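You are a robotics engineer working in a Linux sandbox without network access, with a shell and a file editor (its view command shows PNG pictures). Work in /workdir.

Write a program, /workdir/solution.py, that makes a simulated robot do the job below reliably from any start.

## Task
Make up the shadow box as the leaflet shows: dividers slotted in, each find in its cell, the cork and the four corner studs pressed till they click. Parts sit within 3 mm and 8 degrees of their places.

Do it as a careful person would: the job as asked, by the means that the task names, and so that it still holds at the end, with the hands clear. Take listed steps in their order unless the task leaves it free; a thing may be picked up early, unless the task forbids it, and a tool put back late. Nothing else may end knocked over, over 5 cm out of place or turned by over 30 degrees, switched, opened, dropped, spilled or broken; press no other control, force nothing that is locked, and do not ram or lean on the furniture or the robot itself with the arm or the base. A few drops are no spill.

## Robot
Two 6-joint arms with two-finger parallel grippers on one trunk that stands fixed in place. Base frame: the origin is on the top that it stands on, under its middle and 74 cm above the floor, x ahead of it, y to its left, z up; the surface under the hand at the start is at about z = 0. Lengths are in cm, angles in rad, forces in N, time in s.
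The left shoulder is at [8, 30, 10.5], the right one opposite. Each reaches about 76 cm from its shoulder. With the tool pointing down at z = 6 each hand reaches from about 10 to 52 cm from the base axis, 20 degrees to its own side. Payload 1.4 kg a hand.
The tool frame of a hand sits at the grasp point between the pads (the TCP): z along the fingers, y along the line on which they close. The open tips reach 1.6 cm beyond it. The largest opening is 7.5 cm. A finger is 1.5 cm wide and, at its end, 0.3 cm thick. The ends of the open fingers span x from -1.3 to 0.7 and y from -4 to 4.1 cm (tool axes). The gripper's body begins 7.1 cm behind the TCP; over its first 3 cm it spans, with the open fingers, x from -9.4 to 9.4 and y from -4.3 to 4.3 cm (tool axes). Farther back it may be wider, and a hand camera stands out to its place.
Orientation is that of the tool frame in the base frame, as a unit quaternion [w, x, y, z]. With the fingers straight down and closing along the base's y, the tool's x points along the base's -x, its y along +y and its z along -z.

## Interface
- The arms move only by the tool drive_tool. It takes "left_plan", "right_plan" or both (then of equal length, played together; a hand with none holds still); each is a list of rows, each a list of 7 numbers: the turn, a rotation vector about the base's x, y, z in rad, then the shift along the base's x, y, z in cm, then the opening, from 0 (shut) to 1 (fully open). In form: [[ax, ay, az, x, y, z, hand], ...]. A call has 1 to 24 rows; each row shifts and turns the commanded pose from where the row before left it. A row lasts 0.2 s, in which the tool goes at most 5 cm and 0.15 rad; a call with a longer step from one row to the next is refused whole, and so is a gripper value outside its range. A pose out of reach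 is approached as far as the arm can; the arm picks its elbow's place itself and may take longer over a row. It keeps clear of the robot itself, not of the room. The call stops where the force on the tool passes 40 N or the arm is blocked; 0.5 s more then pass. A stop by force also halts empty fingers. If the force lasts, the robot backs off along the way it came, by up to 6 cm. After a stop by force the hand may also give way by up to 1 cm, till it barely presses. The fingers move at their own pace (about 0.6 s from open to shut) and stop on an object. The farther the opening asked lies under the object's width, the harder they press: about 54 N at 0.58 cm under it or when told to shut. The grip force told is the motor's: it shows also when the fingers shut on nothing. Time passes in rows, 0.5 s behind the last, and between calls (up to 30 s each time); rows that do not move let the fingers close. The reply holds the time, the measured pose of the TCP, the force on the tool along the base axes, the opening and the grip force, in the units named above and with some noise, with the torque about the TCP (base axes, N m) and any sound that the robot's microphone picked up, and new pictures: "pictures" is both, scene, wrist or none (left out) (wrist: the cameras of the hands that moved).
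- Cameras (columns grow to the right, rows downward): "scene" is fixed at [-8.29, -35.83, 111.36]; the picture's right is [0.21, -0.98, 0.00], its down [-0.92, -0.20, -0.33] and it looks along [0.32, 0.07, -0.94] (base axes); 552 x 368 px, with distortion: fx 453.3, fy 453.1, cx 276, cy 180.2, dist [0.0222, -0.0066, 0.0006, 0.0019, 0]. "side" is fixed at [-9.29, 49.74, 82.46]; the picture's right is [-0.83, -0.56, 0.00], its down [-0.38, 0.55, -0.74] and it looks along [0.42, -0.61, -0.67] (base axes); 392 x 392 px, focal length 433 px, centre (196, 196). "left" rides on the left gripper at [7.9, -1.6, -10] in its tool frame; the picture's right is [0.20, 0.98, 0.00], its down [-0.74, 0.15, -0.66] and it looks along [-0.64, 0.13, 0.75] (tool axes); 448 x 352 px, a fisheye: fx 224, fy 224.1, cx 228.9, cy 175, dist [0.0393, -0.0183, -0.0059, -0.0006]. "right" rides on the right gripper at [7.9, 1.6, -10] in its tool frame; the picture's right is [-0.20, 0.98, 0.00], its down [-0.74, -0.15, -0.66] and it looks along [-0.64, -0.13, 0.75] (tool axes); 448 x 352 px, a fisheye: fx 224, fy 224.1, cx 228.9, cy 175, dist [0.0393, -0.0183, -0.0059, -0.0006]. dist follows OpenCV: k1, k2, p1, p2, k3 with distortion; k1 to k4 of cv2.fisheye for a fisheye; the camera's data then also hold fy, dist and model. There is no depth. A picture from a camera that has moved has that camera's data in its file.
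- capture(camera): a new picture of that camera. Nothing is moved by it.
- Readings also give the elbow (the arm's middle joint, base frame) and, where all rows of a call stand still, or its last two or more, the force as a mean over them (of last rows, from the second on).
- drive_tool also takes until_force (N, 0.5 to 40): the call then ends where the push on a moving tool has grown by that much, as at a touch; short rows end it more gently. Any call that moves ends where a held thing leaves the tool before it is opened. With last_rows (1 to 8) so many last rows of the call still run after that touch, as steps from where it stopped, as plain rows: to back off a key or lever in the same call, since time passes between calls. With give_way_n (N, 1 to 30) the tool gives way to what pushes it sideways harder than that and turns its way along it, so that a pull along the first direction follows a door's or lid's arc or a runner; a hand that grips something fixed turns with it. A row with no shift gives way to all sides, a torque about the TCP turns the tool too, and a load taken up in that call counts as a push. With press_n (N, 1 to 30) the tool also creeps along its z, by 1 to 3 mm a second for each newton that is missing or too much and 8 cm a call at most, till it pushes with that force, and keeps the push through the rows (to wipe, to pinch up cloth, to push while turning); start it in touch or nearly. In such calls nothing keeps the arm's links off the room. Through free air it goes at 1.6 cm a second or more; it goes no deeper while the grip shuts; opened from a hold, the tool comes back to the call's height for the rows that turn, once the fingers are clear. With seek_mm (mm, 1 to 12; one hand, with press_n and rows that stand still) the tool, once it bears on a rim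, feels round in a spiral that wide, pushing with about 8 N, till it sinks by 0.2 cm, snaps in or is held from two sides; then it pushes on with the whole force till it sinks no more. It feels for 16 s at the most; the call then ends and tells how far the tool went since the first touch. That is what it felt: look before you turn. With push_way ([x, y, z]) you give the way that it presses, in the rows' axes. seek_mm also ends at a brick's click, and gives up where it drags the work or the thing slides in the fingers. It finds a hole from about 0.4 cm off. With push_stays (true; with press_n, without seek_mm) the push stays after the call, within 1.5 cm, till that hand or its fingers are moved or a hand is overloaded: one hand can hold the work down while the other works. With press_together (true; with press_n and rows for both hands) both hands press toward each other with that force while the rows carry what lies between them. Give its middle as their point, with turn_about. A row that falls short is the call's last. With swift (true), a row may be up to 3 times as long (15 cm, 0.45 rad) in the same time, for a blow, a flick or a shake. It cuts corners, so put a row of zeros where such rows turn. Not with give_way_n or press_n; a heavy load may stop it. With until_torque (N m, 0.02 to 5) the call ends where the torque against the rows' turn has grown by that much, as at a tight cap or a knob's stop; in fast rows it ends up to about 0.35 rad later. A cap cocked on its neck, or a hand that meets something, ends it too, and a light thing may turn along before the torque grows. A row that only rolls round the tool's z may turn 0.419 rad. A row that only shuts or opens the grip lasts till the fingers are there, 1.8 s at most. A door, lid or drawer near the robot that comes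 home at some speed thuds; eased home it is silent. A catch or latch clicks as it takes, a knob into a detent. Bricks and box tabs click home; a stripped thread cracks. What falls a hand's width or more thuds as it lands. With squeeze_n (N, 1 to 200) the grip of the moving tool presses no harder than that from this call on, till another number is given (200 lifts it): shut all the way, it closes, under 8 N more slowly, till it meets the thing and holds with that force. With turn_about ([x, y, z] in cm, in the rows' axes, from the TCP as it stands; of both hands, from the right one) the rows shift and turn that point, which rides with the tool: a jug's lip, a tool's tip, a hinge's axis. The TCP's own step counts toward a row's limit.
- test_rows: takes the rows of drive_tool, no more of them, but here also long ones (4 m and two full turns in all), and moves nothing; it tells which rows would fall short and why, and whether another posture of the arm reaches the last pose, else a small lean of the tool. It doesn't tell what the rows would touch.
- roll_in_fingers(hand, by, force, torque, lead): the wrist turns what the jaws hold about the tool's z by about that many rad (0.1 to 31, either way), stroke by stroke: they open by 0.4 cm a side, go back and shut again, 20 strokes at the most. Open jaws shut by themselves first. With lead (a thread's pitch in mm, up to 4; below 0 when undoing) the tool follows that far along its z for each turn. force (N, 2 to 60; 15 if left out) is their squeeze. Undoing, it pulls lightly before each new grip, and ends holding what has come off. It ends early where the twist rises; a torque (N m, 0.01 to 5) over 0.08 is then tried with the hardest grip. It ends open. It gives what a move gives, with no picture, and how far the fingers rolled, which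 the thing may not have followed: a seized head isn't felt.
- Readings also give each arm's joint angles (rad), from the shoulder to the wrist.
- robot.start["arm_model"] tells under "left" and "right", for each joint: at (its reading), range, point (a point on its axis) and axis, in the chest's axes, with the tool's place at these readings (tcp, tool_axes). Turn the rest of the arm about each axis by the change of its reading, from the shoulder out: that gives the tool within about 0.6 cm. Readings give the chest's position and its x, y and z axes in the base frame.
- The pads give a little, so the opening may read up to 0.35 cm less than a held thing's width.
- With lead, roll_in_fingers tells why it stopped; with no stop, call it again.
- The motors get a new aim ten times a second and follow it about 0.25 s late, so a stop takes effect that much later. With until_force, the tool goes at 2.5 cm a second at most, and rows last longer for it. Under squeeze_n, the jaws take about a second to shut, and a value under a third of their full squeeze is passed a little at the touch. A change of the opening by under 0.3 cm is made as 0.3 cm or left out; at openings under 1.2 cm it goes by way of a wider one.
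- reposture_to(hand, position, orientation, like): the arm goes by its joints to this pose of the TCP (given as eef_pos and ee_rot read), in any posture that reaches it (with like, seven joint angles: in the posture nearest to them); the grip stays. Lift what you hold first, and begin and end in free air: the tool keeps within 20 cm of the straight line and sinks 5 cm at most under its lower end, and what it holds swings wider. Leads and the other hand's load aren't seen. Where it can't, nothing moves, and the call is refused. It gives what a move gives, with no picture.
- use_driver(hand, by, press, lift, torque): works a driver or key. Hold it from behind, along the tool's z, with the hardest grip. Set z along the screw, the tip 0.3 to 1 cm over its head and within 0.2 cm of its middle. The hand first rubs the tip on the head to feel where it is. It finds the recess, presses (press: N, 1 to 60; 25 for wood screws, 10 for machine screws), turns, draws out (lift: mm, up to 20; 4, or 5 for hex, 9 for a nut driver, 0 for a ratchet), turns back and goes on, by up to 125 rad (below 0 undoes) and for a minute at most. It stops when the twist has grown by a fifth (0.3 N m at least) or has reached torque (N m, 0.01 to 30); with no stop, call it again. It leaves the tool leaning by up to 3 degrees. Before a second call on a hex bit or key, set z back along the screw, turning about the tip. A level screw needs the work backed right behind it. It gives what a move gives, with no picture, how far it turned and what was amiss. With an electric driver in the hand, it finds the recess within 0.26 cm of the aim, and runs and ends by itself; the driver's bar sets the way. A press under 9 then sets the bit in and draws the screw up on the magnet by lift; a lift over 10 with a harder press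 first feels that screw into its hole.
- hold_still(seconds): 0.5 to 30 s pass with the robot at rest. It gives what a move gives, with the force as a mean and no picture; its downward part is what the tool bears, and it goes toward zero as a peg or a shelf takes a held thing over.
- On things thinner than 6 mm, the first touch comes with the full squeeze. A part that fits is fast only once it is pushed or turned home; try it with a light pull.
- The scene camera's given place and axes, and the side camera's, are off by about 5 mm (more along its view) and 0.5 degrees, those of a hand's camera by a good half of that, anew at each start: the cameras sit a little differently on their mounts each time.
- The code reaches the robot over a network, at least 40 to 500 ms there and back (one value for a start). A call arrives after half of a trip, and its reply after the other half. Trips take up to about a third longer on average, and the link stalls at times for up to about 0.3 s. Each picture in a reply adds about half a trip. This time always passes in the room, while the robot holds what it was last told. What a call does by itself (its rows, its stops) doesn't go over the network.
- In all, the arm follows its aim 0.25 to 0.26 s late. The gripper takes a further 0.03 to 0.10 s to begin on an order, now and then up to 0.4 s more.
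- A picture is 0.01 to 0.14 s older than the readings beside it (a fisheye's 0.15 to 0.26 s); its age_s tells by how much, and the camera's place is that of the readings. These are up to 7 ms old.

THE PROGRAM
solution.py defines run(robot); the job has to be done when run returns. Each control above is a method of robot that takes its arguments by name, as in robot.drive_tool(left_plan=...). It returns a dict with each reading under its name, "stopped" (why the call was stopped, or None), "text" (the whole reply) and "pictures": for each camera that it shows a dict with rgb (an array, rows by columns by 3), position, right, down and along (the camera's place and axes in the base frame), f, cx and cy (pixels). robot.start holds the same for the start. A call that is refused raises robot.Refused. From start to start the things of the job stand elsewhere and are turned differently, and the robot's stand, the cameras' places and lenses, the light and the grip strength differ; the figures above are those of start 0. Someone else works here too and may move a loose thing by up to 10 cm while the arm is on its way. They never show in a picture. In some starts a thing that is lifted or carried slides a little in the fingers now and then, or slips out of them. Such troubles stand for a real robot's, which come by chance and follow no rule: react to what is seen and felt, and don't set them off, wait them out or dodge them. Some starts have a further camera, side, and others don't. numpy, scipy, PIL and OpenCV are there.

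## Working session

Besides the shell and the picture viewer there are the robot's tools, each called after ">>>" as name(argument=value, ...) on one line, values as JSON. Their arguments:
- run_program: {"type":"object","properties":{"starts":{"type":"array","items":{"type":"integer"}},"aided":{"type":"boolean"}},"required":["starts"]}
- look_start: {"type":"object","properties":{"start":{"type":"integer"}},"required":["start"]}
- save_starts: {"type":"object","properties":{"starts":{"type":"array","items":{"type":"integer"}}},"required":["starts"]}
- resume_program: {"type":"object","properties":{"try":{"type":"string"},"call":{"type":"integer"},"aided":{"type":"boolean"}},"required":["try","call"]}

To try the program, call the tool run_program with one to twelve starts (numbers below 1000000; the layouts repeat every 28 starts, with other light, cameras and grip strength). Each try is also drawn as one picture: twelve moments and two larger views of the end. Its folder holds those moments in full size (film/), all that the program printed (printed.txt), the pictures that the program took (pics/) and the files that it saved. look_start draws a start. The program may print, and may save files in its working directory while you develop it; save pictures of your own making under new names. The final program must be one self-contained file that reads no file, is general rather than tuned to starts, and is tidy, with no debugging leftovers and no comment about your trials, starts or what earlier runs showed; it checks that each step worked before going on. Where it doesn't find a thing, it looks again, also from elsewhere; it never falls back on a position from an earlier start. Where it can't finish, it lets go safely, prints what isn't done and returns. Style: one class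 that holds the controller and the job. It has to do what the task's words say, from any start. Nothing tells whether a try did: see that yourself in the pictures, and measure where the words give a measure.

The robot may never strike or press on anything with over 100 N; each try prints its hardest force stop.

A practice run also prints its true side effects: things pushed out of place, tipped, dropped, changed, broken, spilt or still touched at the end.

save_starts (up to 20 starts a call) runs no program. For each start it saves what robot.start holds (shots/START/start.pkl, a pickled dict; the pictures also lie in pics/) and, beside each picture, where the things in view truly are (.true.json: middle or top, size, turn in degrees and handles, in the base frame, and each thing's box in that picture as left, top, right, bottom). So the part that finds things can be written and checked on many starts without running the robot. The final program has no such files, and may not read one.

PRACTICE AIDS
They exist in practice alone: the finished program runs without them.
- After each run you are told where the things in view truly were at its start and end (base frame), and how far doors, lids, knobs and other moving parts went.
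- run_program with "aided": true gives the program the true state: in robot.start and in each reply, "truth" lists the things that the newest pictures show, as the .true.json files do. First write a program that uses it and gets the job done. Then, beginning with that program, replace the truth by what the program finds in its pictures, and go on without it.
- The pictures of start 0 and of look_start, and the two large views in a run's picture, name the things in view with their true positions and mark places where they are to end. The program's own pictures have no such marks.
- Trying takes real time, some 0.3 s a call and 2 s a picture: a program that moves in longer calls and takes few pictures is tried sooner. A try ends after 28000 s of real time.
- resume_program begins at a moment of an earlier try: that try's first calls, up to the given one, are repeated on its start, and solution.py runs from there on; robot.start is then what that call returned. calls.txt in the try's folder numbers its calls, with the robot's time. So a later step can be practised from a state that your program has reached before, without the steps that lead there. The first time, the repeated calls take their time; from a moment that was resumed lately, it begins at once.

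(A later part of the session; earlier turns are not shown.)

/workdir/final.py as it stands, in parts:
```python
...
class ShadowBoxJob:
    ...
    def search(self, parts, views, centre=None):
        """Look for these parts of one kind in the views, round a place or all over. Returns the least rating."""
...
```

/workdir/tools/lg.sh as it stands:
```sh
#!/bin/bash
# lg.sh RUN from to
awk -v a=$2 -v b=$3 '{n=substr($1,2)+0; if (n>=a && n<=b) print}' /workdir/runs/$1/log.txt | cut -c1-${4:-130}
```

>>> run_program(starts=[168,169,170,172,173,174,175,177,158,159,161,162])

```text
start 168: the program ran to its end; ended at 892 s after 494 calls; force stops 0; side effects: none; picture: runs/032_start168/film.png
truly, at the start (base frame, cm): shadow box middle [27.9, -19.5, 2.1], turned -88.0 degrees; red spool middle [29.3, -36.9, 1.4], turned -178.0 degrees; teal spool middle [18.2, -36.5, 1.4], turned -89.0 degrees; tiny bottle middle [38.9, -15.5, 1.6], turned -158.0 degrees; large cog middle [48.0, -55.4, 0.4], turned -138.0 degrees; small cog middle [17.4, -43.7, 0.4], turned -81.0 degrees; large disc bead middle [31.9, -42.1, 0.4], turned 51.0 degrees; small disc bead middle [12.6, -66.0, 0.4], turned -165.0 degrees; domino middle [46.0, -65.8, 0.5], turned 180.0 degrees; resin mask middle [35.3, -63.5, 0.5], turned 118.0 degrees; thimble middle [23.2, -42.4, 1.1], turned -77.0 degrees; long divider middle [23.1, 8.6, 1.8], turned -89.0 degrees; short divider middle [26.0, 8.3, 1.8], turned -90.0 degrees; short divider middle [30.5, 8.3, 1.8], turned -90.0 degrees; short divider middle [35.0, 8.3, 1.8], turned -90.0 degrees; cork middle [50.2, -39.0, 0.7], turned 82.0 degrees
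truly, at the end (base frame, cm): shadow box middle [28.0, -19.5, 2.1], turned -88.0 degrees; red spool middle [30.8, -10.4, 2.0], turned -160.0 degrees; teal spool middle [25.2, -28.7, 2.0], turned -11.0 degrees; tiny bottle middle [31.3, -22.4, 2.2], turned -170.0 degrees; large cog middle [31.4, -28.4, 2.6], turned -163.0 degrees; small cog middle [31.4, -28.4, 3.4], turned 23.0 degrees; large disc bead middle [24.4, -10.6, 2.6], turned 173.0 degrees; small disc bead middle [24.5, -10.7, 3.4], turned -39.0 degrees; domino middle [24.8, -16.6, 2.7], turned -88.0 degrees; resin mask middle [31.0, -16.5, 2.9], turned -88.0 degrees; thimble middle [25.0, -22.6, 2.7], turned -61.0 degrees; long divider middle [27.9, -19.5, 1.9], turned -88.0 degrees; short divider middle [28.2, -25.5, 1.9], turned -178.0 degrees; short divider middle [27.9, -19.6, 1.9], turned -178.0 degrees; short divider middle [27.7, -13.6, 1.9], turned -178.0 degrees; cork middle [31.3, -22.4, 3.9], turned 115.0 degrees
missing 0 [] unseen [] loose []

start 169: the program ran to its end; ended at 1360 s after 650 calls; force stops 0; side effects: none; picture: runs/032_start169/film.png
truly, at the start (base frame, cm): shadow box middle [27.8, -9.9, 2.1], turned -92.0 degrees; red spool middle [32.1, -44.3, 1.4], turned 150.0 degrees; teal spool middle [20.8, -27.9, 1.4], turned 121.0 degrees; tiny bottle middle [41.1, 4.2, 1.6], turned -145.0 degrees; large cog middle [31.4, -39.3, 0.4], turned -89.0 degrees; small cog middle [28.6, -50.9, 0.4], turned -105.0 degrees; small disc bead middle [22.2, -35.6, 0.4], turned -174.0 degrees; domino middle [39.5, -9.2, 0.5], turned 63.0 degrees; resin mask middle [41.8, -17.1, 0.5], turned 170.0 degrees; thimble middle [15.9, -6.2, 1.1], turned 158.0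 degrees; long divider middle [21.5, 18.3, 1.8], turned -90.0 degrees; short divider middle [26.0, 18.3, 1.8], turned -90.0 degrees; short divider middle [30.5, 18.3, 1.8], turned -90.0 degrees; short divider middle [35.0, 18.3, 1.8], turned -90.0 degrees; cork middle [16.5, -29.9, 0.7], turned -82.0 degrees; corner stud middle [33.1, 8.3, 0.5], turned 59.0 degrees
truly, at the end (base frame, cm): shadow box middle [27.8, -9.9, 2.1], turned -92.0 degrees; red spool middle [31.3, -1.1, 2.0], turned 177.0 degrees; teal spool middle [24.3, -18.7, 2.0], turned 58.0 degrees; tiny bottle middle [30.8, -13.0, 2.2], turned 167.0 degrees; large cog middle [30.5, -19.0, 2.6], turned -14.0 degrees; small cog middle [30.6, -19.0, 3.4], turned -18.0 degrees; large disc bead middle [24.9, -0.7, 2.6], turned -173.0 degrees; small disc bead middle [25.0, -0.8, 3.4], turned -96.0 degrees; domino middle [24.8, -6.7, 2.7], turned 87.0 degrees; resin mask middle [31.1, -7.1, 2.9], turned -92.0 degrees; thimble middle [24.5, -12.8, 2.7], turned 78.0 degrees; long divider middle [27.7, -9.9, 1.9], turned -92.0 degrees; short divider middle [27.5, -15.9, 1.9], turned 178.0 degrees; short divider middle [28.0, -3.8, 1.9], turned -2.0 degrees; short divider middle [27.8, -9.8, 1.9], turned -2.0 degrees; cork middle [30.8, -13.0, 3.9], turned -41.0 degrees
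missing 0 [] unseen [] loose []

start 170: the program ran to its end; ended at 945 s after 490 calls; force stops 0; side effects: none; picture: runs/032_start170/film.png
truly, at the start (base frame, cm): shadow box middle [28.7, 10.5, 2.1], turned -92.0 degrees; red spool middle [26.5, -32.5, 1.4], turned -137.0 degrees; teal spool middle [50.0, -23.4, 1.4], turned -62.0 degrees; tiny bottle middle [39.7, 2.9, 1.6], turned 103.0 degrees; large cog middle [37.4, -7.5, 0.4], turned 106.0 degrees; small cog middle [40.4, 16.3, 0.4], turned -178.0 degrees; large disc bead middle [31.4, -26.9, 0.4], turned -2.0 degrees; small disc bead middle [30.2, -12.0, 0.4], turned 65.0 degrees; domino middle [5.0, -8.3, 0.5], turned 33.0 degrees; resin mask middle [12.8, -19.1, 0.5], turned -108.0 degrees; thimble middle [15.3, -1.9, 1.1], turned -98.0 degrees; long divider middle [21.5, 38.3, 1.8], turned -90.0 degrees; short divider middle [26.0, 38.3, 1.8], turned -90.0 degrees; short divider middle [30.5, 38.3, 1.8], turned -90.0 degrees; short divider middle [35.0, 38.3, 1.8], turned -90.0 degrees; cork middle [36.4, -23.9, 0.7], turned -25.0 degrees
truly, at the end (base frame, cm): shadow box middle [28.7, 10.5, 2.1], turned -92.0 degrees; red spool middle [32.1, 19.3, 2.0], turned -50.0 degrees; teal spool middle [25.3, 1.5, 2.0], turned -61.0 degrees; tiny bottle middle [31.8, 7.3, 2.2], turned -16.0 degrees; large cog middle [31.5, 1.3, 2.6], turned 114.0 degrees; small cog middle [31.6, 1.4, 3.4], turned 160.0 degrees; large disc bead middle [25.9, 19.5, 2.6], turned 74.0 degrees; small disc bead middle [25.9, 19.5, 3.4], turned 7.0 degrees; domino middle [25.6, 13.5, 2.7], turned -91.0 degrees; resin mask middle [31.9, 13.4, 2.9], turned -91.0 degrees; thimble middle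 [25.4, 7.6, 2.7], turned -21.0 degrees; long divider middle [28.7, 10.5, 1.9], turned 88.0 degrees; short divider middle [28.6, 4.5, 1.9], turned 178.0 degrees; short divider middle [28.8, 10.5, 1.9], turned 178.0 degrees; short divider middle [28.9, 16.5, 1.9], turned 178.0 degrees; cork middle [31.8, 7.3, 3.9], turned 6.0 degrees
missing 0 [] unseen [] loose []

start 172: the program ran to its end; ended at 917 s after 520 calls; force stops 0; side effects: none; picture: runs/032_start172/film.png
truly, at the start (base frame, cm): shadow box middle [21.3, -3.1, 2.1], turned 168.0 degrees; red spool middle [29.1, -34.9, 1.4], turned 165.0 degrees; teal spool middle [34.4, -38.1, 1.4], turned 19.0 degrees; tiny bottle middle [39.1, -40.8, 1.6], turned 62.0 degrees; large cog middle [33.8, -22.4, 0.4], turned 108.0 degrees; small cog middle [0.0, -36.8, 0.4], turned 82.0 degrees; large disc bead middle [26.1, -28.0, 0.4], turned 65.0 degrees; small disc bead middle [31.1, -44.5, 0.4], turned 128.0 degrees; domino middle [1.5, -14.5, 0.5], turned 55.0 degrees; resin mask middle [11.8, -21.2, 0.5], turned 14.0 degrees; thimble middle [23.8, -43.2, 1.1], turned 135.0 degrees; long divider middle [16.5, 23.3, 1.8], turned -90.0 degrees; short divider middle [21.0, 23.3, 1.8], turned -90.0 degrees; short divider middle [25.5, 23.3, 1.8], turned -90.0 degrees; short divider middle [30.0, 23.3, 1.8], turned -90.0 degrees; cork middle [22.7, -48.5, 0.7], turned 8.0 degrees
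truly, at the end (base frame, cm): shadow box middle [21.3, -3.1, 2.1], turned 168.0 degrees; red spool middle [29.4, -8.0, 2.0], turned -102.0 degrees; teal spool middle [13.2, 1.9, 2.0], turned 142.0 degrees; tiny bottle middle [17.8, -5.6, 2.2], turned 138.0 degrees; large cog middle [11.8, -4.4, 2.6], turned -127.0 degrees; small cog middle [11.8, -4.3, 3.4], turned -155.0 degrees; large disc bead middle [30.8, -1.9, 2.6], turned 52.0 degrees; small disc bead middle [30.8, -1.8, 3.4], turned -170.0 degrees; domino middle [24.8, -0.6, 2.7], turned 168.0 degrees; resin mask middle [23.6, -6.7, 2.9], turned 168.0 degrees; thimble middle [19.1, 0.6, 2.7], turned -102.0 degrees; long divider middle [21.3, -3.1, 1.9], turned 168.0 degrees; short divider middle [15.4, -1.8, 1.9], turned -102.0 degrees; short divider middle [21.3, -3.1, 1.9], turned -102.0 degrees; short divider middle [27.2, -4.3, 1.9], turned -102.0 degrees; cork middle [17.8, -5.6, 3.9], turned 144.0 degrees
missing 0 [] unseen [] loose []

start 173: the program ran to its end; ended at 938 s after 513 calls; force stops 0; side effects: none; picture: runs/032_start173/film.png
truly, at the start (base frame, cm): shadow box middle [27.2, 6.8, 2.1], turned -178.0 degrees; red spool middle [28.2, -12.7, 1.4], turned 13.0 degrees; teal spool middle [13.3, -42.0, 1.4], turned 62.0 degrees; tiny bottle middle [53.0, -41.5, 1.6], turned -32.0 degrees; large cog middle [28.4, -33.9, 0.4], turned 122.0 degrees; small cog middle [29.7, -6.8, 0.4], turned -56.0 degrees; large disc bead middle [39.9, -18.0, 0.4], turned 34.0 degrees; small disc bead middle [19.4, -4.9, 0.4], turned -59.0 degrees; domino middle [38.7, -28.3, 0.5], turned -64.0 degrees; resin mask middle [5.9, -9.5, 0.5], turned 22.0 degrees; thimble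 middle [15.4, -31.4, 1.1], turned 170.0 degrees; long divider middle [21.5, 28.3, 1.8], turned -90.0 degrees; short divider middle [26.0, 28.3, 1.8], turned -90.0 degrees; short divider middle [30.5, 28.3, 1.8], turned -90.0 degrees; short divider middle [35.0, 28.3, 1.8], turned -90.0 degrees; cork middle [34.1, -11.3, 0.7], turned 51.0 degrees
truly, at the end (base frame, cm): shadow box middle [27.2, 6.8, 2.1], turned -178.0 degrees; red spool middle [36.3, 4.0, 2.0], turned 28.0 degrees; teal spool middle [18.1, 9.6, 2.0], turned -88.0 degrees; tiny bottle middle [24.4, 3.5, 2.2], turned 88.0 degrees; large cog middle [18.3, 3.3, 2.6], turned -177.0 degrees; small cog middle [18.4, 3.3, 3.4], turned 38.0 degrees; large disc bead middle [36.1, 10.4, 2.6], turned 63.0 degrees; small disc bead middle [36.1, 10.4, 3.4], turned -14.0 degrees; domino middle [30.1, 10.1, 2.7], turned 3.0 degrees; resin mask middle [30.3, 3.9, 2.9], turned -177.0 degrees; thimble middle [24.1, 9.8, 2.7], turned 51.0 degrees; long divider middle [27.2, 6.9, 1.9], turned 3.0 degrees; short divider middle [27.2, 6.9, 1.9], turned -88.0 degrees; short divider middle [21.2, 6.6, 1.9], turned -87.0 degrees; short divider middle [33.2, 7.1, 1.9], turned -87.0 degrees; cork middle [24.4, 3.5, 3.9], turned 82.0 degrees
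missing 0 [] unseen [] loose []

start 174: the program ran to its end; ended at 864 s after 486 calls; force stops 0; side effects: none; picture: runs/032_start174/film.png
truly, at the start (base frame, cm): shadow box middle [26.7, 13.8, 2.1], turned -87.0 degrees; red spool middle [41.5, -5.6, 1.4], turned 55.0 degrees; teal spool middle [38.5, 5.6, 1.4], turned 151.0 degrees; tiny bottle middle [25.4, -19.7, 1.6], turned 15.0 degrees; large cog middle [33.6, -17.0, 0.4], turned 167.0 degrees; small cog middle [27.3, -25.1, 0.4], turned -169.0 degrees; large disc bead middle [6.9, 5.6, 0.4], turned 78.0 degrees; small disc bead middle [12.3, -20.3, 0.4], turned 12.0 degrees; domino middle [23.8, -9.9, 0.5], turned 157.0 degrees; resin mask middle [35.0, -8.9, 0.5], turned -34.0 degrees; thimble middle [15.8, 6.6, 1.1], turned -57.0 degrees; long divider middle [21.5, 43.3, 1.8], turned -90.0 degrees; short divider middle [26.0, 43.3, 1.8], turned -90.0 degrees; short divider middle [30.5, 43.3, 1.8], turned -90.0 degrees; short divider middle [35.0, 43.3, 1.8], turned -90.0 degrees; cork middle [41.7, 21.8, 0.7], turned 79.0 degrees
truly, at the end (base frame, cm): shadow box middle [26.7, 13.8, 2.1], turned -87.0 degrees; red spool middle [29.2, 23.0, 2.0], turned 103.0 degrees; teal spool middle [24.0, 4.7, 2.0], turned 139.0 degrees; tiny bottle middle [30.0, 10.9, 2.2], turned 48.0 degrees; large cog middle [30.3, 4.9, 2.6], turned -162.0 degrees; small cog middle [30.4, 4.9, 3.4], turned -49.0 degrees; large disc bead middle [23.0, 22.6, 2.6], turned 66.0 degrees; small disc bead middle [23.0, 22.6, 3.4], turned 30.0 degrees; domino middle [23.3, 16.6, 2.7], turned -87.0 degrees; resin mask middle [29.6, 17.0, 2.9], turned -86.0 degrees; thimble middle [23.7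, 10.7, 2.7], turned -69.0 degrees; long divider middle [26.7, 13.8, 1.9], turned 93.0 degrees; short divider middle [27.0, 7.8, 1.9], turned -177.0 degrees; short divider middle [26.7, 13.8, 1.9], turned -177.0 degrees; short divider middle [26.3, 19.8, 1.9], turned -177.0 degrees; cork middle [30.0, 10.9, 3.9], turned 126.0 degrees
missing 0 [] unseen [] loose []

start 175: the program ran to its end; ended at 1159 s after 670 calls; force stops 0; side effects: none; picture: runs/032_start175/film.png
truly, at the start (base frame, cm): shadow box middle [28.0, -20.0, 2.1], turned -90.0 degrees; red spool middle [6.7, -45.7, 1.4], turned -161.0 degrees; teal spool middle [38.9, -43.8, 1.4], turned -140.0 degrees; tiny bottle middle [44.1, -20.3, 1.6], turned 162.0 degrees; large cog middle [17.5, -62.3, 0.4], turned 90.0 degrees; small cog middle [34.8, -37.5, 0.4], turned -108.0 degrees; large disc bead middle [35.0, -65.8, 0.4], turned -121.0 degrees; small disc bead middle [22.7, -44.8, 0.4], turned -12.0 degrees; domino middle [17.0, -21.3, 0.5], turned -159.0 degrees; resin mask middle [33.6, -55.2, 0.5], turned 0.0 degrees; thimble middle [20.1, -37.2, 1.1], turned 103.0 degrees; long divider middle [21.5, 8.3, 1.8], turned -90.0 degrees; short divider middle [26.0, 8.3, 1.8], turned -90.0 degrees; short divider middle [30.5, 8.3, 1.8], turned -90.0 degrees; short divider middle [35.0, 8.3, 1.8], turned -90.0 degrees; cork middle [42.1, -65.7, 0.7], turned 109.0 degrees
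truly, at the end (base frame, cm): shadow box middle [28.0, -20.0, 2.1], turned -90.0 degrees; red spool middle [31.2, -11.0, 2.0], turned -37.0 degrees; teal spool middle [24.9, -29.0, 2.0], turned -123.0 degrees; tiny bottle middle [31.2, -23.0, 2.2], turned 177.0 degrees; large cog middle [31.1, -29.0, 2.6], turned 116.0 degrees; small cog middle [31.2, -29.0, 3.4], turned -53.0 degrees; large disc bead middle [24.9, -11.0, 2.6], turned -30.0 degrees; small disc bead middle [25.0, -11.0, 3.4], turned 77.0 degrees; domino middle [24.9, -17.0, 2.7], turned 90.0 degrees; resin mask middle [31.1, -17.0, 2.9], turned -90.0 degrees; thimble middle [24.9, -23.1, 2.7], turned 166.0 degrees; long divider middle [28.0, -20.0, 1.9], turned -90.0 degrees; short divider middle [28.0, -26.0, 1.9], turned 180.0 degrees; short divider middle [28.1, -14.0, 1.9], turned 180.0 degrees; short divider middle [28.0, -20.0, 1.9], turned 180.0 degrees; cork middle [31.2, -23.0, 3.9], turned 155.0 degrees
missing 0 [] unseen [] loose []

start 177: the program ran to its end; ended at 1021 s after 519 calls; force stops 0; side effects: none; picture: runs/032_start177/film.png
truly, at the start (base frame, cm): shadow box middle [20.9, 9.0, 2.1], turned -17.0 degrees; red spool middle [21.8, -31.1, 1.4], turned 143.0 degrees; teal spool middle [39.1, -9.8, 1.4], turned -49.0 degrees; tiny bottle middle [41.1, 4.7, 1.6], turned -20.0 degrees; large cog middle [11.8, -14.8, 0.4], turned -74.0 degrees; small cog middle [35.0, -15.8, 0.4], turned -75.0 degrees; large disc bead middle [29.7, -16.7, 0.4], turned 20.0 degrees; small disc bead middle [43.8, -16.1, 0.4], turned 45.0 degrees; domino middle [42.7, -32.0, 0.5], turned -132.0 degrees; resin mask middle [30.1, -9.6, 0.5], turned 177.0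 degrees; thimble middle [21.4, -4.6, 1.1], turned 6.0 degrees; long divider middle [23.3, 38.5, 1.8], turned -93.0 degrees; short divider middle [26.0, 38.3, 1.8], turned -90.0 degrees; short divider middle [30.5, 38.3, 1.8], turned -90.0 degrees; short divider middle [35.0, 38.3, 1.8], turned -90.0 degrees; cork middle [30.5, -29.0, 0.7], turned -151.0 degrees
truly, at the end (base frame, cm): shadow box middle [20.9, 9.0, 2.1], turned -17.0 degrees; red spool middle [13.3, 14.6, 2.0], turned -103.0 degrees; teal spool middle [28.6, 3.2, 2.0], turned -53.0 degrees; tiny bottle middle [24.8, 11.1, 2.2], turned -8.0 degrees; large cog middle [30.5, 9.2, 2.6], turned -43.0 degrees; small cog middle [30.5, 9.2, 3.4], turned -53.0 degrees; large disc bead middle [11.4, 8.6, 2.6], turned 104.0 degrees; small disc bead middle [11.4, 8.7, 3.4], turned 176.0 degrees; domino middle [17.2, 6.9, 2.7], turned -18.0 degrees; resin mask middle [19.0, 12.9, 2.9], turned -17.0 degrees; thimble middle [22.9, 5.1, 2.7], turned 17.0 degrees; long divider middle [20.9, 9.0, 1.9], turned 163.0 degrees; short divider middle [20.9, 9.0, 1.9], turned 72.0 degrees; short divider middle [15.2, 10.8, 1.9], turned 72.0 degrees; short divider middle [26.6, 7.2, 1.9], turned 73.0 degrees; cork middle [24.8, 11.1, 3.9], turned 160.0 degrees
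missing 0 [] unseen [] loose ['corner stud']

start 158: the program ran to its end; ended at 1032 s after 565 calls; force stops 0; side effects: none; picture: runs/032_start158/film.png
truly, at the start (base frame, cm): shadow box middle [28.0, -10.0, 2.1], turned -90.0 degrees; red spool middle [48.0, -43.5, 1.4], turned 32.0 degrees; teal spool middle [39.1, -50.4, 1.4], turned 72.0 degrees; tiny bottle middle [34.6, -46.2, 1.6], turned 77.0 degrees; large cog middle [12.7, -21.4, 0.4], turned -113.0 degrees; small cog middle [39.7, -0.9, 0.4], turned 127.0 degrees; large disc bead middle [24.3, -36.8, 0.4], turned -141.0 degrees; small disc bead middle [38.8, -23.3, 0.4], turned 105.0 degrees; domino middle [4.4, -44.1, 0.5], turned 82.0 degrees; resin mask middle [18.2, -51.4, 0.5], turned 51.0 degrees; thimble middle [24.9, -27.0, 1.1], turned 83.0 degrees; long divider middle [21.5, 18.3, 1.8], turned -90.0 degrees; short divider middle [26.0, 18.3, 1.8], turned -90.0 degrees; short divider middle [30.5, 18.3, 1.8], turned -90.0 degrees; short divider middle [35.0, 18.3, 1.8], turned -90.0 degrees; cork middle [42.4, -5.2, 0.7], turned 153.0 degrees
truly, at the end (base frame, cm): shadow box middle [28.0, -10.0, 2.1], turned -90.0 degrees; red spool middle [31.1, -1.0, 2.0], turned 103.0 degrees; teal spool middle [24.8, -19.0, 2.0], turned 71.0 degrees; tiny bottle middle [31.2, -13.0, 2.2], turned -165.0 degrees; large cog middle [31.2, -18.9, 2.6], turned -37.0 degrees; small cog middle [31.2, -19.0, 3.4], turned -125.0 degrees; large disc bead middle [24.9, -1.0, 2.6], turned 12.0 degrees; small disc bead middle [24.9, -1.0, 3.4], turned 133.0 degrees; domino middle [24.8, -7.0, 2.7], turned 90.0 degrees; resin mask middle [31.1, -7.0, 2.9], turned -90.0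 degrees; thimble middle [24.8, -13.1, 2.7], turned 69.0 degrees; long divider middle [28.0, -10.0, 1.9], turned -90.0 degrees; short divider middle [28.0, -4.0, 1.9], turned 0.0 degrees; short divider middle [28.0, -10.0, 1.9], turned 0.0 degrees; short divider middle [28.0, -16.0, 1.9], turned 0.0 degrees; cork middle [31.2, -13.0, 3.9], turned -135.0 degrees
missing 0 [] unseen [] loose []

start 159: the program ran to its end; ended at 932 s after 513 calls; force stops 0; side effects: none; picture: runs/032_start159/film.png
truly, at the start (base frame, cm): shadow box middle [28.0, 10.0, 2.1], turned -90.0 degrees; red spool middle [3.0, -17.3, 1.4], turned -137.0 degrees; teal spool middle [11.5, -1.8, 1.4], turned -105.0 degrees; tiny bottle middle [19.9, -7.6, 1.6], turned -174.0 degrees; large cog middle [34.2, -10.0, 0.4], turned -65.0 degrees; small cog middle [8.1, 13.0, 0.4], turned -171.0 degrees; large disc bead middle [42.2, -1.3, 0.4], turned -83.0 degrees; small disc bead middle [49.8, -18.1, 0.4], turned -139.0 degrees; domino middle [47.3, -23.9, 0.5], turned 74.0 degrees; resin mask middle [31.5, -18.2, 0.5], turned 106.0 degrees; thimble middle [14.0, 15.0, 1.1], turned -10.0 degrees; long divider middle [21.5, 38.3, 1.8], turned -90.0 degrees; short divider middle [26.0, 38.3, 1.8], turned -90.0 degrees; short divider middle [30.5, 38.3, 1.8], turned -90.0 degrees; short divider middle [35.0, 38.3, 1.8], turned -90.0 degrees; cork middle [23.8, -9.9, 0.7], turned -90.0 degrees
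truly, at the end (base frame, cm): shadow box middle [28.0, 10.0, 2.1], turned -90.0 degrees; red spool middle [31.2, 19.0, 2.0], turned 73.0 degrees; teal spool middle [24.9, 1.0, 2.0], turned -104.0 degrees; tiny bottle middle [31.2, 7.0, 2.2], turned 126.0 degrees; large cog middle [31.1, 1.1, 2.6], turned -36.0 degrees; small cog middle [31.1, 1.0, 3.4], turned 163.0 degrees; large disc bead middle [24.8, 19.1, 2.6], turned -49.0 degrees; small disc bead middle [24.8, 19.0, 3.4], turned -97.0 degrees; domino middle [24.8, 13.0, 2.7], turned 90.0 degrees; resin mask middle [31.2, 13.0, 2.9], turned -90.0 degrees; thimble middle [24.8, 7.1, 2.7], turned -70.0 degrees; long divider middle [28.0, 10.0, 1.9], turned 90.0 degrees; short divider middle [28.0, 4.0, 1.9], turned 180.0 degrees; short divider middle [28.0, 10.0, 1.9], turned 180.0 degrees; short divider middle [28.0, 16.0, 1.9], turned -180.0 degrees; cork middle [31.2, 7.0, 3.9], turned -134.0 degrees
missing 0 [] unseen [] loose []

start 161: the program ran to its end; ended at 970 s after 501 calls; force stops 0; side effects: none; picture: runs/032_start161/film.png
truly, at the start (base frame, cm): shadow box middle [27.8, 20.3, 2.1], turned -88.0 degrees; red spool middle [16.3, 24.7, 1.4], turned -31.0 degrees; teal spool middle [14.6, -12.8, 1.4], turned 109.0 degrees; tiny bottle middle [16.4, 0.5, 1.6], turned -56.0 degrees; large cog middle [53.3, -10.6, 0.4], turned -89.0 degrees; small cog middle [29.4, -11.6, 0.4], turned -156.0 degrees; large disc bead middle [8.0, -14.6, 0.4], turned -109.0 degrees; small disc bead middle [30.2, -5.8, 0.4], turned -107.0 degrees; domino middle [24.1, 2.4, 0.5], turned 133.0 degrees; resin mask middle [42.2, -10.3, 0.5], turned -90.0 degrees; thimble middle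 [38.9, 20.4, 1.1], turned 144.0 degrees; long divider middle [21.5, 48.3, 1.8], turned -90.0 degrees; short divider middle [26.0, 48.3, 1.8], turned -90.0 degrees; short divider middle [30.5, 48.3, 1.8], turned -90.0 degrees; short divider middle [35.0, 48.3, 1.8], turned -90.0 degrees; cork middle [40.2, 14.7, 0.7], turned 22.0 degrees
truly, at the end (base frame, cm): shadow box middle [27.8, 20.3, 2.1], turned -88.0 degrees; red spool middle [30.6, 29.5, 2.0], turned -68.0 degrees; teal spool middle [25.0, 11.1, 2.0], turned -143.0 degrees; tiny bottle middle [31.1, 17.5, 2.2], turned -61.0 degrees; large cog middle [31.3, 11.5, 2.6], turned -61.0 degrees; small cog middle [31.3, 11.4, 3.4], turned -158.0 degrees; large disc bead middle [24.3, 29.2, 2.6], turned -137.0 degrees; small disc bead middle [24.3, 29.2, 3.4], turned 16.0 degrees; domino middle [24.6, 23.1, 2.7], turned -88.0 degrees; resin mask middle [30.9, 23.5, 2.9], turned -88.0 degrees; thimble middle [24.8, 17.3, 2.7], turned 160.0 degrees; long divider middle [27.8, 20.3, 1.9], turned 92.0 degrees; short divider middle [28.1, 14.4, 1.9], turned -178.0 degrees; short divider middle [27.8, 20.3, 1.9], turned -178.0 degrees; short divider middle [27.6, 26.4, 1.9], turned -178.0 degrees; cork middle [31.1, 17.5, 3.9], turned 38.0 degrees
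missing 0 [] unseen [] loose []

start 162: the program ran to its end; ended at 1078 s after 514 calls; force stops 0; side effects: none; picture: runs/032_start162/film.png
truly, at the start (base frame, cm): shadow box middle [26.8, 10.6, 2.1], turned -83.0 degrees; red spool middle [11.4, 7.0, 1.4], turned -118.0 degrees; teal spool middle [32.9, -36.4, 1.4], turned 57.0 degrees; tiny bottle middle [14.0, -11.3, 1.6], turned 66.0 degrees; large cog middle [6.1, -16.3, 0.4], turned 26.0 degrees; small cog middle [8.6, -2.3, 0.4], turned -68.0 degrees; large disc bead middle [39.5, -12.3, 0.4], turned -75.0 degrees; small disc bead middle [38.9, -5.5, 0.4], turned -48.0 degrees; domino middle [28.5, -17.7, 0.5], turned -109.0 degrees; resin mask middle [51.1, -17.7, 0.5], turned -22.0 degrees; thimble middle [39.7, 28.3, 1.1], turned -112.0 degrees; long divider middle [22.7, 38.3, 1.8], turned -92.0 degrees; short divider middle [26.0, 38.3, 1.8], turned -90.0 degrees; short divider middle [30.5, 38.3, 1.8], turned -90.0 degrees; short divider middle [35.0, 38.3, 1.8], turned -90.0 degrees; cork middle [19.0, -28.6, 0.7], turned 74.0 degrees
truly, at the end (base frame, cm): shadow box middle [26.8, 10.6, 2.1], turned -83.0 degrees; red spool middle [28.9, 19.9, 2.0], turned -33.0 degrees; teal spool middle [24.7, 1.2, 2.0], turned 80.0 degrees; tiny bottle middle [30.3, 8.0, 2.2], turned -31.0 degrees; large cog middle [31.0, 2.0, 2.6], turned -83.0 degrees; small cog middle [31.0, 1.9, 3.4], turned -154.0 degrees; large disc bead middle [22.7, 19.1, 2.6], turned -38.0 degrees; small disc bead middle [22.7, 19.1, 3.4], turned -11.0 degrees; domino middle [23.3, 13.1, 2.7], turned -83.0 degrees; resin mask middle [29.6, 13.9, 2.9], turned -84.0 degrees; thimble middle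 [24.0, 7.3, 2.7], turned -155.0 degrees; long divider middle [26.8, 10.6, 1.9], turned 97.0 degrees; short divider middle [27.6, 4.6, 1.9], turned -174.0 degrees; short divider middle [26.9, 10.6, 1.9], turned -173.0 degrees; short divider middle [26.2, 16.5, 1.9], turned -174.0 degrees; cork middle [30.3, 8.0, 3.9], turned 170.0 degrees
missing 0 [] unseen [] loose []
```

```bash
cd /workdir && cp -r src src_032; python tools/sum.py 032 | grep -v "| w$\|| unseen$\|| w; w$\|| slid$\|| w; taps1$" | sed 's/ w[0-9.]*\/[0-9.]* lead [0-9]* gap [-0-9.]*//' | cut -c1-190; grep -n "fasten" runs/032_start177/log.txt
```

```text
== 032_start158
   (+1 more)
 #254 large bead right lean 0  cost 1.4 from [24 -38] to [25 -2] | LOOK_AGAIN; pick False
   (+1 more)
 #357 domino right lean 20  cost 5.1 from [3 -44] to [33 -40] relay | SET_DOWN
 #399 mask right lean 0  cost 3.4 from [17 -52] to [37 -30] relay | SET_DOWN
 #514 corner stud left lean 0  cost 3.1 from [40 26] to [15 -4] relay | SET_DOWN
== 032_start159
 #247 large cog right lean 10  cost 1.7 from [34 -10] to [30 1] | unseen; MISPLACED large cog [30.37 1.36 2.13]
== 032_start161
 #251 large cog right lean 20  cost 2.1 from [51 -12] to [30 11] | taps1
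== 032_start162
 #166 teal spool right lean 0  cost 1.4 from [33 -37] to [25 1] | close False 0.0 24.2; pick False
 #178 teal spool right lean 0  cost 1.5 from [33 -37] to [25 1] | LOOK_AGAIN; pick False
 #316 small cog left lean 10  cost 2.0 from [9 -2] to [31 2] | LOOK_AGAIN; pick False
== 032_start168
 #187 cork right lean 30  cost 12.7 from [50 -39] to [37 -44] relay | SET_DOWN
 #300 thimble right lean 0  cost 0.7 from [23 -42] to [25 -22] | LOOK_AGAIN; pick False
== 032_start169
 #103 short divider right lean 20 hold -2.2 cost 1.7 from [26 18] to [27 -17] | w; w; w; w; w; w; w; w; w; w; w; w; insert False; SQUARE_UP; deliver -> False; SET_DOWN; slid; taps10
 #279 bottle right lean 20  cost 1.5 from [41 3] to [31 -14] | LOOK_AGAIN; pick False
 #415 small bead right lean 0  cost 0.9 from [21 -36] to [25 -2] | close False 0.0 0.1; pick False
 #424 small bead right lean 0  cost 0.9 from [21 -36] to [25 -2] | LOOK_AGAIN; pick False
 #580 corner stud right lean 20  cost 1.9 from [45 -5] to [33 -23] | taps1
== 032_start170
 #271 small bead left lean 10  cost 1.6 from [31 -11] to [25 20] | pick False
 #275 small bead left lean 10  cost 1.6 from [33 -10] to [25 20] | LOOK_AGAIN; pick False
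 #356 mask right lean 20  cost 5.1 from [13 -19] to [11 0] relay | SET_DOWN
== 032_start172
 #119 short divider left lean 10 hold 1.6 cost 1.3 from [31 23] to [27 -5] | slid; w
 #333 domino left lean 20  cost 2.1 from [1 -14] to [25 -1] | deliver -> False; SET_DOWN
 #379 mask right lean 20  cost 6.6 from [12 -22] to [1 -58] relay | SET_DOWN
== 032_start173
 #292 small cog right lean 0  cost 1.0 from [30 -8] to [19 3] | close False 0.0 28.8; pick False
 #304 small cog right lean 0  cost 1.0 from [29 -8] to [19 3] | LOOK_AGAIN; pick False
 #366 mask right lean 20  cost 7.1 from [6 -9] to [19 -6] relay | SET_DOWN
 #401 corner stud right lean 10  cost 1.5 from [6 10] to [15 13] | taps1
== 032_start174
== 032_start175
 #121 short divider right lean 10 hold 1.6 cost 1.6 from [29 9] to [28 -13] | w; w; w; w; w; w; w; w; w; w; w; w; insert False; SQUARE_UP; deliver -> False; SET_DOWN; taps13
 #503 mask right lean 0  cost 3.6 from [35 -54] to [35 -46] relay | SET_DOWN
 #535 corner stud right lean 10  cost 1.5 from [44 -24] to [21 -7] | close False 0.0 40.7; pick False
 #545 corner stud right lean 10  cost 1.5 from [44 -24] to [21 -7] | LOOK_AGAIN; pick False
 #622 corner stud left lean 0  cost 3.0 from [41 20] to [17 -4] relay | SET_DOWN
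== 032_start177
 #136 bottle left lean 10  cost 1.2 from [42 4] to [26 11] | w; w; w; w; slid; taps5
 #271 large cog left lean 10  cost 1.9 from [12 -15] to [32 9] | LOOK_AGAIN; pick False
 #382 mask right lean 10  cost 3.9 from [31 -10] to [11 -2] relay | SET_DOWN
 #485 corner stud left lean 0  cost 4.3 from [46 42] to [12 19] | X:None ["left hand out of reach, approached as far as the arm can; X:stopped in row 3 (left hand): the arm was blocked (arm 
221:#249 t528   fasten -> True True
444:#440 t885   fasten -> True True
471:#460 t920   fasten -> True True
498:#482 t958   fasten -> True True
528:#503 t993   fasten -> True None
```

```bash
cd /workdir && tools/lg.sh 032_start177 485 506 230 | grep -v "box share" | head -40; echo; tools/lg.sh 032_start175 130 160 120 | grep -v "box share\|held merit" | head -36
```

```text
#485 t961  glide rise  err [0.02 0.04 -0.64] F [-0 0 -2] 
#485 t961 SEATED corner stud rating 0.90 share 0.90 n 18 [0.12 0.09 0.01] [-1 0 0]
#485 t961 PLAN corner stud left lean 0  cost 4.3 w1.2/3.2 lead 0 gap 18.9 from [46 42] to [12 19] 
#487 t967  measure corner stud 1.00 [0.04 -0.04 0.01 0.00]
#488 t969  settle True n 1 err [0.02 -0.07 0.15] 
#489 t971  glide feel_table  err [0.04 0.03 0.52] F [1 1 4] 
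#489 t971  table -0.03
#490 t973  settle True n 1 err [0.02 0.04 -0.02] 
#491 t974  close True 1.17 51.1 [-0.00 -0.12 0.12]
#492 t976  glide rise  err [-0.07 -0.04 -0.75] F [-0 0 -2] 
#492 t976  held merit 0.92 [-0.03 -0.01 0.00] [0 0 0]  
#492 t976 pick True
#494 t981  held merit 1.00 [-0.01 0.01 0.00] [-0 -0 -0]  
#495 t983  settle True n 1 err [0.02 0.01 -0.07] miss [-0.03 -0.00 0.94] 2
#496 t983  held merit 1.00 [0.01 0.01 -0.00] [0 -0 -0]  miss [0.00 -0.05 0.93] -2
#497 t986  settle True n 1 err [0.06 -0.04 0.01] miss [-0.04 0.06 0.87] -0
#498 t988  glide lower_to  err [-0.02 0.02 0.34] F [2 0 5] miss [0.01 -0.04 0.15] -2
#499 t989 drive False None ["left hand out of reach, approached as far as the arm can: row 2 (row 2: the arm would meet the robot's body; short by 0.4 cm and 0.017 rad)"]
#499 t989  glide press 6 err [0.06 0.05 0.26] F [-1 -1 8] miss [-0.06 -0.05 0.12] -0
#500 t990  glide press 1 err [0.02 0.03 0.27] F [1 -0 7] miss [-0.01 -0.04 0.12] -1
#501 t990  held merit 0.92 [-0.00 0.01 -0.00] [-0 -0 -0]  miss [0.03 -0.01 0.16] -0
#503 t993 drive False stopped in row 3 (left hand): the arm was blocked (arm near the robot's body); the commanded pose is now the measured one ["stopped in row 3 (left hand): the arm was blocked (arm near the robot's body); the c
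#503 t993  settle False n 1 err [-0.05 0.13 0.37] miss [0.03 -0.16 0.75] 3
#503 t993   fasten -> True None
#503 t993 insert True miss [0.03 -0.16 0.75] 3
#504 t994  glide ease  err [-0.07 0.05 -0.12] F [0 1 1] 
#506 t996  glide rise  err [-0.10 0.12 -0.47] F [-0 0 -1] 
#506 t996 UNSEEN corner stud rating 0.46 share 0.46 n 6 [-0.02 -0.28 -0.01] [2 -1 -0]
#506 t996 ANCHOR
#506 t996   anchor -> None 

#130 t256  glide rise  err [0.13 -0.03 0.23] F [-1 -3 -1] 
#130 t256 pick True
#133 t262  settle True n 1 err [-0.03 -0.10 -0.12] miss [0.01 0.07 2.79] 3
#139 t271  settle True n 5 err [-0.08 0.01 0.19] miss [0.06 -0.01 2.97] 1
#140 t272  glide lower_to  err [-0.08 -0.02 0.61] F [-0 1 6] miss [0.08 0.02 2.34] 3
#141 t274  glide lower_to  err [-0.07 -0.02 0.27] F [-1 1 3] miss [0.07 0.02 2.35] 3
#142 t278  WIGGLE insert miss [-0.00 0.01 2.41] 2
#143 t280  glide lower_to  err [0.04 -0.03 0.64] F [0 -0 6] miss [-0.03 0.02 2.37] 2
#143 t280  BLOCKED excess -0.11 miss [-0.03 0.02 2.37] 2
#149 t289  settle True n 5 err [-0.11 0.08 -0.00] miss [0.11 -0.07 2.78] 4
#150 t290  glide lower_to  err [0.01 -0.03 0.62] F [0 1 5] miss [-0.01 0.03 2.35] 0
#151 t292  glide lower_to  err [-0.02 0.01 0.29] F [0 1 2] miss [0.02 -0.01 2.37] 0
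#152 t296  WIGGLE insert miss [-0.14 0.01 2.36] 1
#153 t298  glide lower_to  err [0.15 -0.03 0.61] F [0 -0 4] miss [-0.15 0.01 2.34] 1
#153 t298  BLOCKED excess -0.14 miss [-0.15 0.01 2.34] 1
#159 t307  settle True n 5 err [-0.03 -0.07 0.02] miss [0.11 0.06 2.80] 0
#160 t308  glide lower_to  err [0.01 0.04 0.62] F [0 0 6] miss [0.06 -0.04 2.35] 2
```

```bash
cd /workdir && grep -n "held merit" runs/032_start175/log.txt | awk -F'[#: ]' '$3>=130 && $3<260' | cut -d: -f2 | cut -c1-110 | head -8;  grep -n "held merit" runs/032_start169/log.txt | awk -F'[#: ]' '$3>=105 && $3<200' | cut -d: -f2 | cut -c1-110 | head -7; python tools/show.py 032_start175 2.6 120 2 134 144 && cp v/a.png v/b.png; N=$(grep "held merit" runs/032_start169/log.txt | awk -F'[# ]' '$2>=112 && $2<200 {print $2}' | head -3 | tail -2); python tools/show.py 032_start169 2.6 120 2 $N; python -c "
import cv2,numpy as np
a,b=cv2.imread('v/b.png'),cv2.imread('v/a.png'); cv2.imwrite('v/a.png',np.vstack([a,b]))"
```

```text
#130 t256  held merit 0.87 [-0.01 0.02 0.01] [0 -3 -6]  
#132 t260  held merit 0.79 [0.19 0.01 -0.03] [1 -1 1]  
#134 t262  held merit 0.82 [0.17 -0.00 -0.03] [-0 -0 0]  miss [0.13 0.10 2.81] 0
#144 t280  held merit 0.74 [0.12 0.01 -0.03] [-0 8 -4]  miss [0.09 -0.01 2.43] -3
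#154 t298  held merit 0.70 [0.18 0.01 -0.03] [0 -3 1]  miss [-0.02 0.07 2.31] 1
#164 t315  held merit 0.77 [-0.13 -0.00 0.03] [-1 -4 0]  miss [-0.10 -0.11 2.35] -4
#174 t333  held merit 0.72 [-0.04 -0.00 0.02] [-1 -4 1]  miss [-0.09 -0.09 2.34] 2
#184 t351  held merit 0.78 [0.05 0.01 -0.04] [-0 13 -4]  miss [0.06 -0.01 2.36] -4
#115 t278  held merit 0.77 [0.02 -0.01 -0.00] [0 4 11]  
#117 t282  held merit 0.81 [-0.03 -0.01 0.00] [1 -4 0]  
#119 t285  held merit 0.81 [0.02 -0.01 -0.00] [1 2 -1]  miss [-0.04 -0.06 3.28] 1
#129 t306  held merit 0.76 [-0.02 -0.00 0.00] [1 -2 1]  miss [-0.14 0.08 2.03] -1
#139 t327  held merit 0.66 [0.01 -0.00 0.00] [0 2 -0]  miss [-0.05 0.06 2.02] 3
#147 t344  held merit 0.70 [-0.02 0.00 0.00] [1 -2 0]  miss [0.19 0.20 2.01] 1
#155 t361  held merit 0.70 [-0.00 -0.00 -0.00] [1 -1 -0]  miss [0.08 0.09 1.98] 7
```

View /workdir/v/a.png

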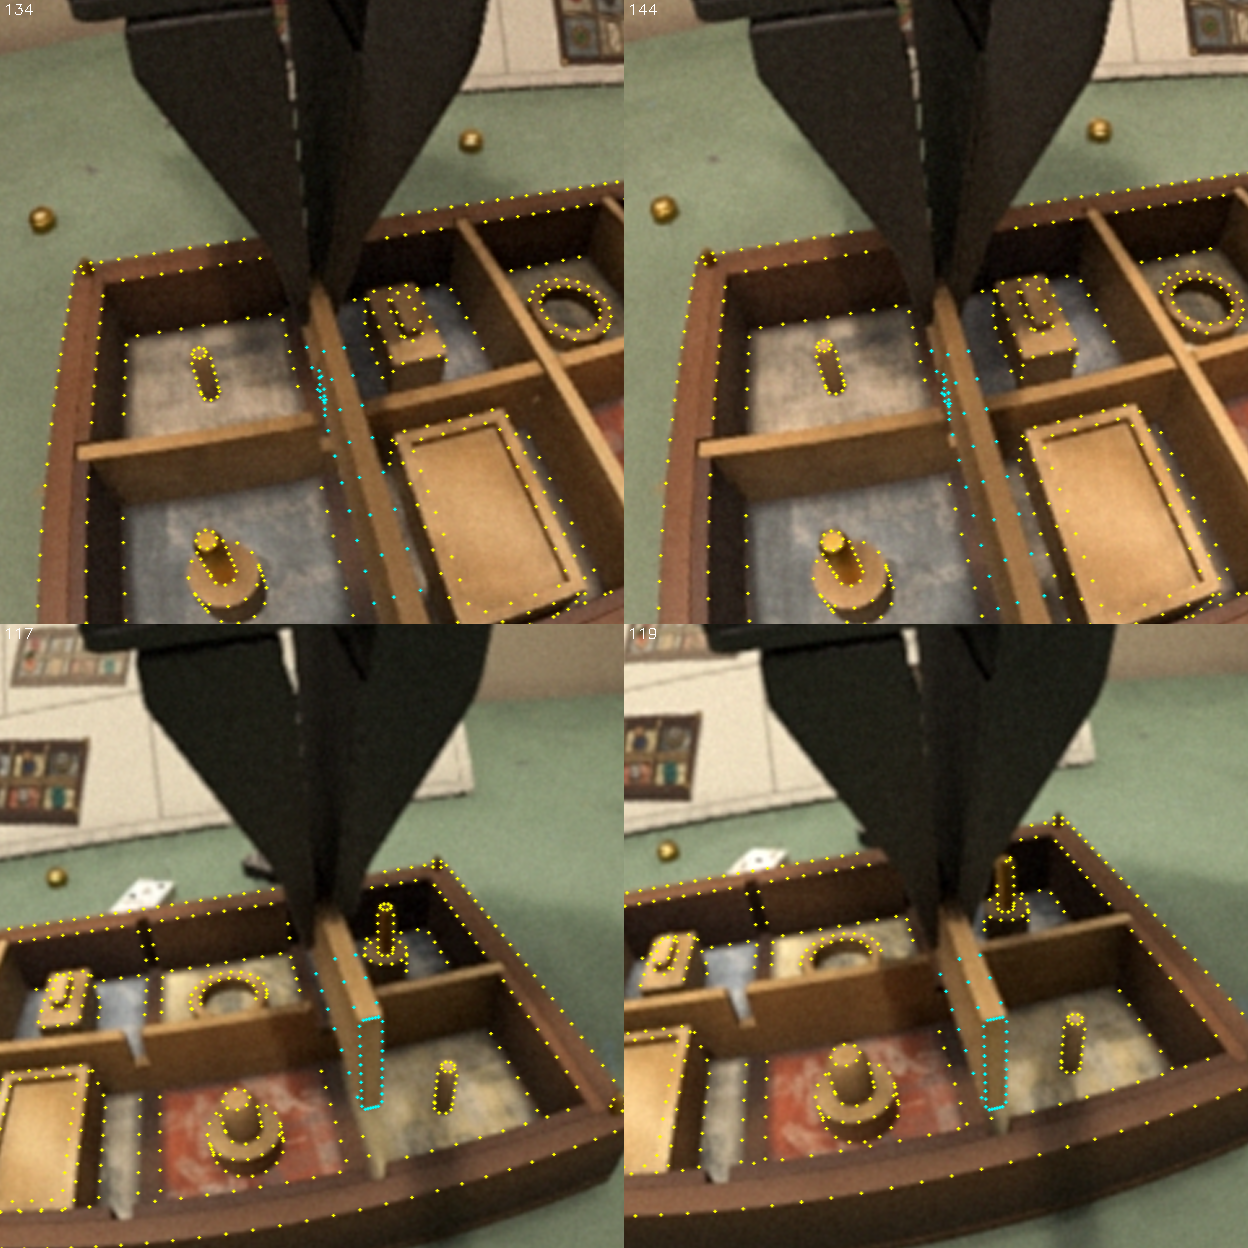

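```bash
cd /workdir && tools/lg.sh 032_start169 103 131 120 | grep -v "box share" | cut -c1-105 | head -24; echo ...; tools/lg.sh 032_start169 205 262 120 | grep -v "box share\|settle" | cut -c1-105 | tail -24; python - <<'EOF'
import re,glob
import numpy as np
# drift of the held divider along its length per insertion, by hold
for hold in ('1.','-'):
    R=[]
    for f in sorted(glob.glob('/workdir/runs/03[12]_start*/log.txt')):
        cur=None
        for l in open(f):
            if 'PLAN' in l or 'FINAL' in l:
                cur=None
                if 'PLAN short divider' in l and 'hold '+hold in l: cur=dict(x=[],b=0,slid=0); R.append(cur)
            elif cur is not None:
                m=re.search(r'held merit [^[]*\[(\S+) ',l)
                if m: cur['x'].append(float(m[1])); cur['slid']|='SLID' in l
                cur['b']+='BLOCKED' in l
    R=[r for r in R if r['x'] and not r['slid']]
    print(hold,len(R),' '.join('%.2f%s'%(sum(r['x'][:3]),'*'*min(r['b'],4)) for r in R))
EOF
```

```text
#103 t251  glide rise  err [-0.02 0.13 -0.23] F [-0 1 -0] 
#103 t251 SEATED short divider rating 1.00 share 1.00 n 43 [-0.00 0.22 -0.00] [74 -2 -2]
#103 t251 PLAN short divider right lean 20 hold -2.2 cost 1.7 w0.4/2.4 lead 0 gap 10.9 from [26 18] to [2
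#108 t264  measure short divider 0.81 [-0.35 0.08 0.01 -0.01]
#110 t269  settle True n 2 err [-0.02 -0.02 -0.27] 
#113 t274  settle True n 2 err [-0.04 -0.03 -0.07] 
#114 t275  close True 0.31 50.9 [0.01 0.00 0.04]
#115 t278  glide rise  err [0.01 -0.09 0.38] F [-2 -2 -1] 
#115 t278  held merit 0.77 [0.02 -0.01 -0.00] [0 4 11]  
#115 t278 pick True
#117 t282  held merit 0.81 [-0.03 -0.01 0.00] [1 -4 0]  
#118 t285  settle True n 1 err [0.07 0.02 0.30] miss [-0.09 -0.05 3.24] 2
#119 t285  held merit 0.81 [0.02 -0.01 -0.00] [1 2 -1]  miss [-0.04 -0.06 3.28] 1
#124 t296  settle True n 5 err [0.06 -0.01 0.12] miss [-0.07 -0.00 2.91] 3
#125 t298  glide lower_to  err [0.07 0.02 0.29] F [0 0 5] miss [-0.06 -0.05 2.01] 6
#126 t299  glide lower_to  err [0.08 0.00 -0.04] F [-1 0 0] miss [-0.07 -0.02 2.03] 4
#127 t304  WIGGLE insert miss [-0.02 -0.01 2.02] 1
#128 t306  glide lower_to  err [0.05 0.00 0.28] F [-0 0 5] miss [-0.03 -0.01 2.00] 1
#128 t306  BLOCKED excess -0.48 miss [-0.03 -0.01 2.00] 1
#129 t306  held merit 0.76 [-0.02 -0.00 0.00] [1 -2 1]  miss [-0.14 0.08 2.03] -1
...
#226 t513  glide ease  err [0.02 -0.02 0.06] F [0 -0 2] 
#228 t516  glide rise  err [-0.23 0.03 -0.54] F [0 1 -2] 
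#228 t516   set_down -> True 
#228 t516 PLAN short divider right lean 0 hold -2.3 cost 0.9 w0.4/2.4 lead 0 gap 10.1 from [37 -34] to [2
#230 t519  measure short divider 0.64 [0.04 0.03 -0.16 -0.00]
#235 t528  close True 0.3 50.9 [-0.02 0.00 0.00]
#236 t531  glide rise  err [-0.24 0.03 -0.46] F [-0 -0 -1] 
#236 t531  held merit 0.76 [0.01 -0.00 -0.02] [1 -9 -1]  
#236 t531 pick True
#238 t534  held merit 0.79 [0.00 0.00 0.00] [1 2 1]  
#240 t537  held merit 0.82 [-0.00 -0.01 -0.00] [-1 -2 -1]  miss [0.02 0.09 2.85] -2
#246 t550  glide lower_to  err [0.00 -0.03 0.06] F [-1 0 -0] miss [-0.01 0.03 1.79] -2
#247 t551  glide work_in 3 err [0.06 -0.09 -0.33] F [0 0 1] miss [-0.06 0.10 0.66] -2
#248 t553  glide work_in 3 err [0.02 -0.07 0.08] F [1 2 6] miss [-0.02 0.07 -0.06] -0
#248 t553 insert True miss [-0.02 0.07 -0.06] -0
#249 t554  glide ease  err [-0.02 -0.01 0.02] F [-3 -1 1] 
#251 t558  glide rise  err [-0.15 -0.17 -0.43] F [0 0 -2] 
#251 t558 SEATED short divider rating 0.76 share 0.76 n 31 [-0.00 -0.04 -0.00] [-7 -2 -5]
#251 t558 PLAN short divider left lean 20 hold 1.6 cost 1.8 w0.4/2.4 lead 0 gap 16.5 from [35 18] to [27 
#255 t568  measure short divider 0.84 [-0.32 0.02 -0.10 -0.01]
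#260 t577  close True 0.3 51.1 [0.10 -0.00 -0.03]
#261 t579  glide rise  err [0.03 0.06 -0.69] F [-0 0 -1] 
#261 t579  held merit 0.86 [-0.08 -0.01 0.05] [1 11 -4]  
#261 t579 pick True
1. 45 -0.03 -0.01 0.01 -0.05 0.03 -0.01 -0.03 0.11 -0.04 0.02 0.04 -0.04 -0.19 0.04 -0.01 -0.05* 0.05 0.00 -0.07 -0.05* 0.02* 0.00 0.00 0.00 -0.04 -0.14 0.04 0.02 -0.06 0.04 0.06 -0.01 -0.04 -0.06 -0.00 0.04 -0.03 -0.07 0.00 -0.02 0.04 0.03 -0.05 0.35**** 0.01
- 25 -0.10 -0.08*** -0.06** -0.08 0.01* 0.00 -0.07 -0.02 -0.04 -0.04 0.07 0.03 0.03 -0.03 0.01 -0.09 0.01 0.09 -0.03 0.01 -0.02 0.01 -0.08 0.04 -0.02
```

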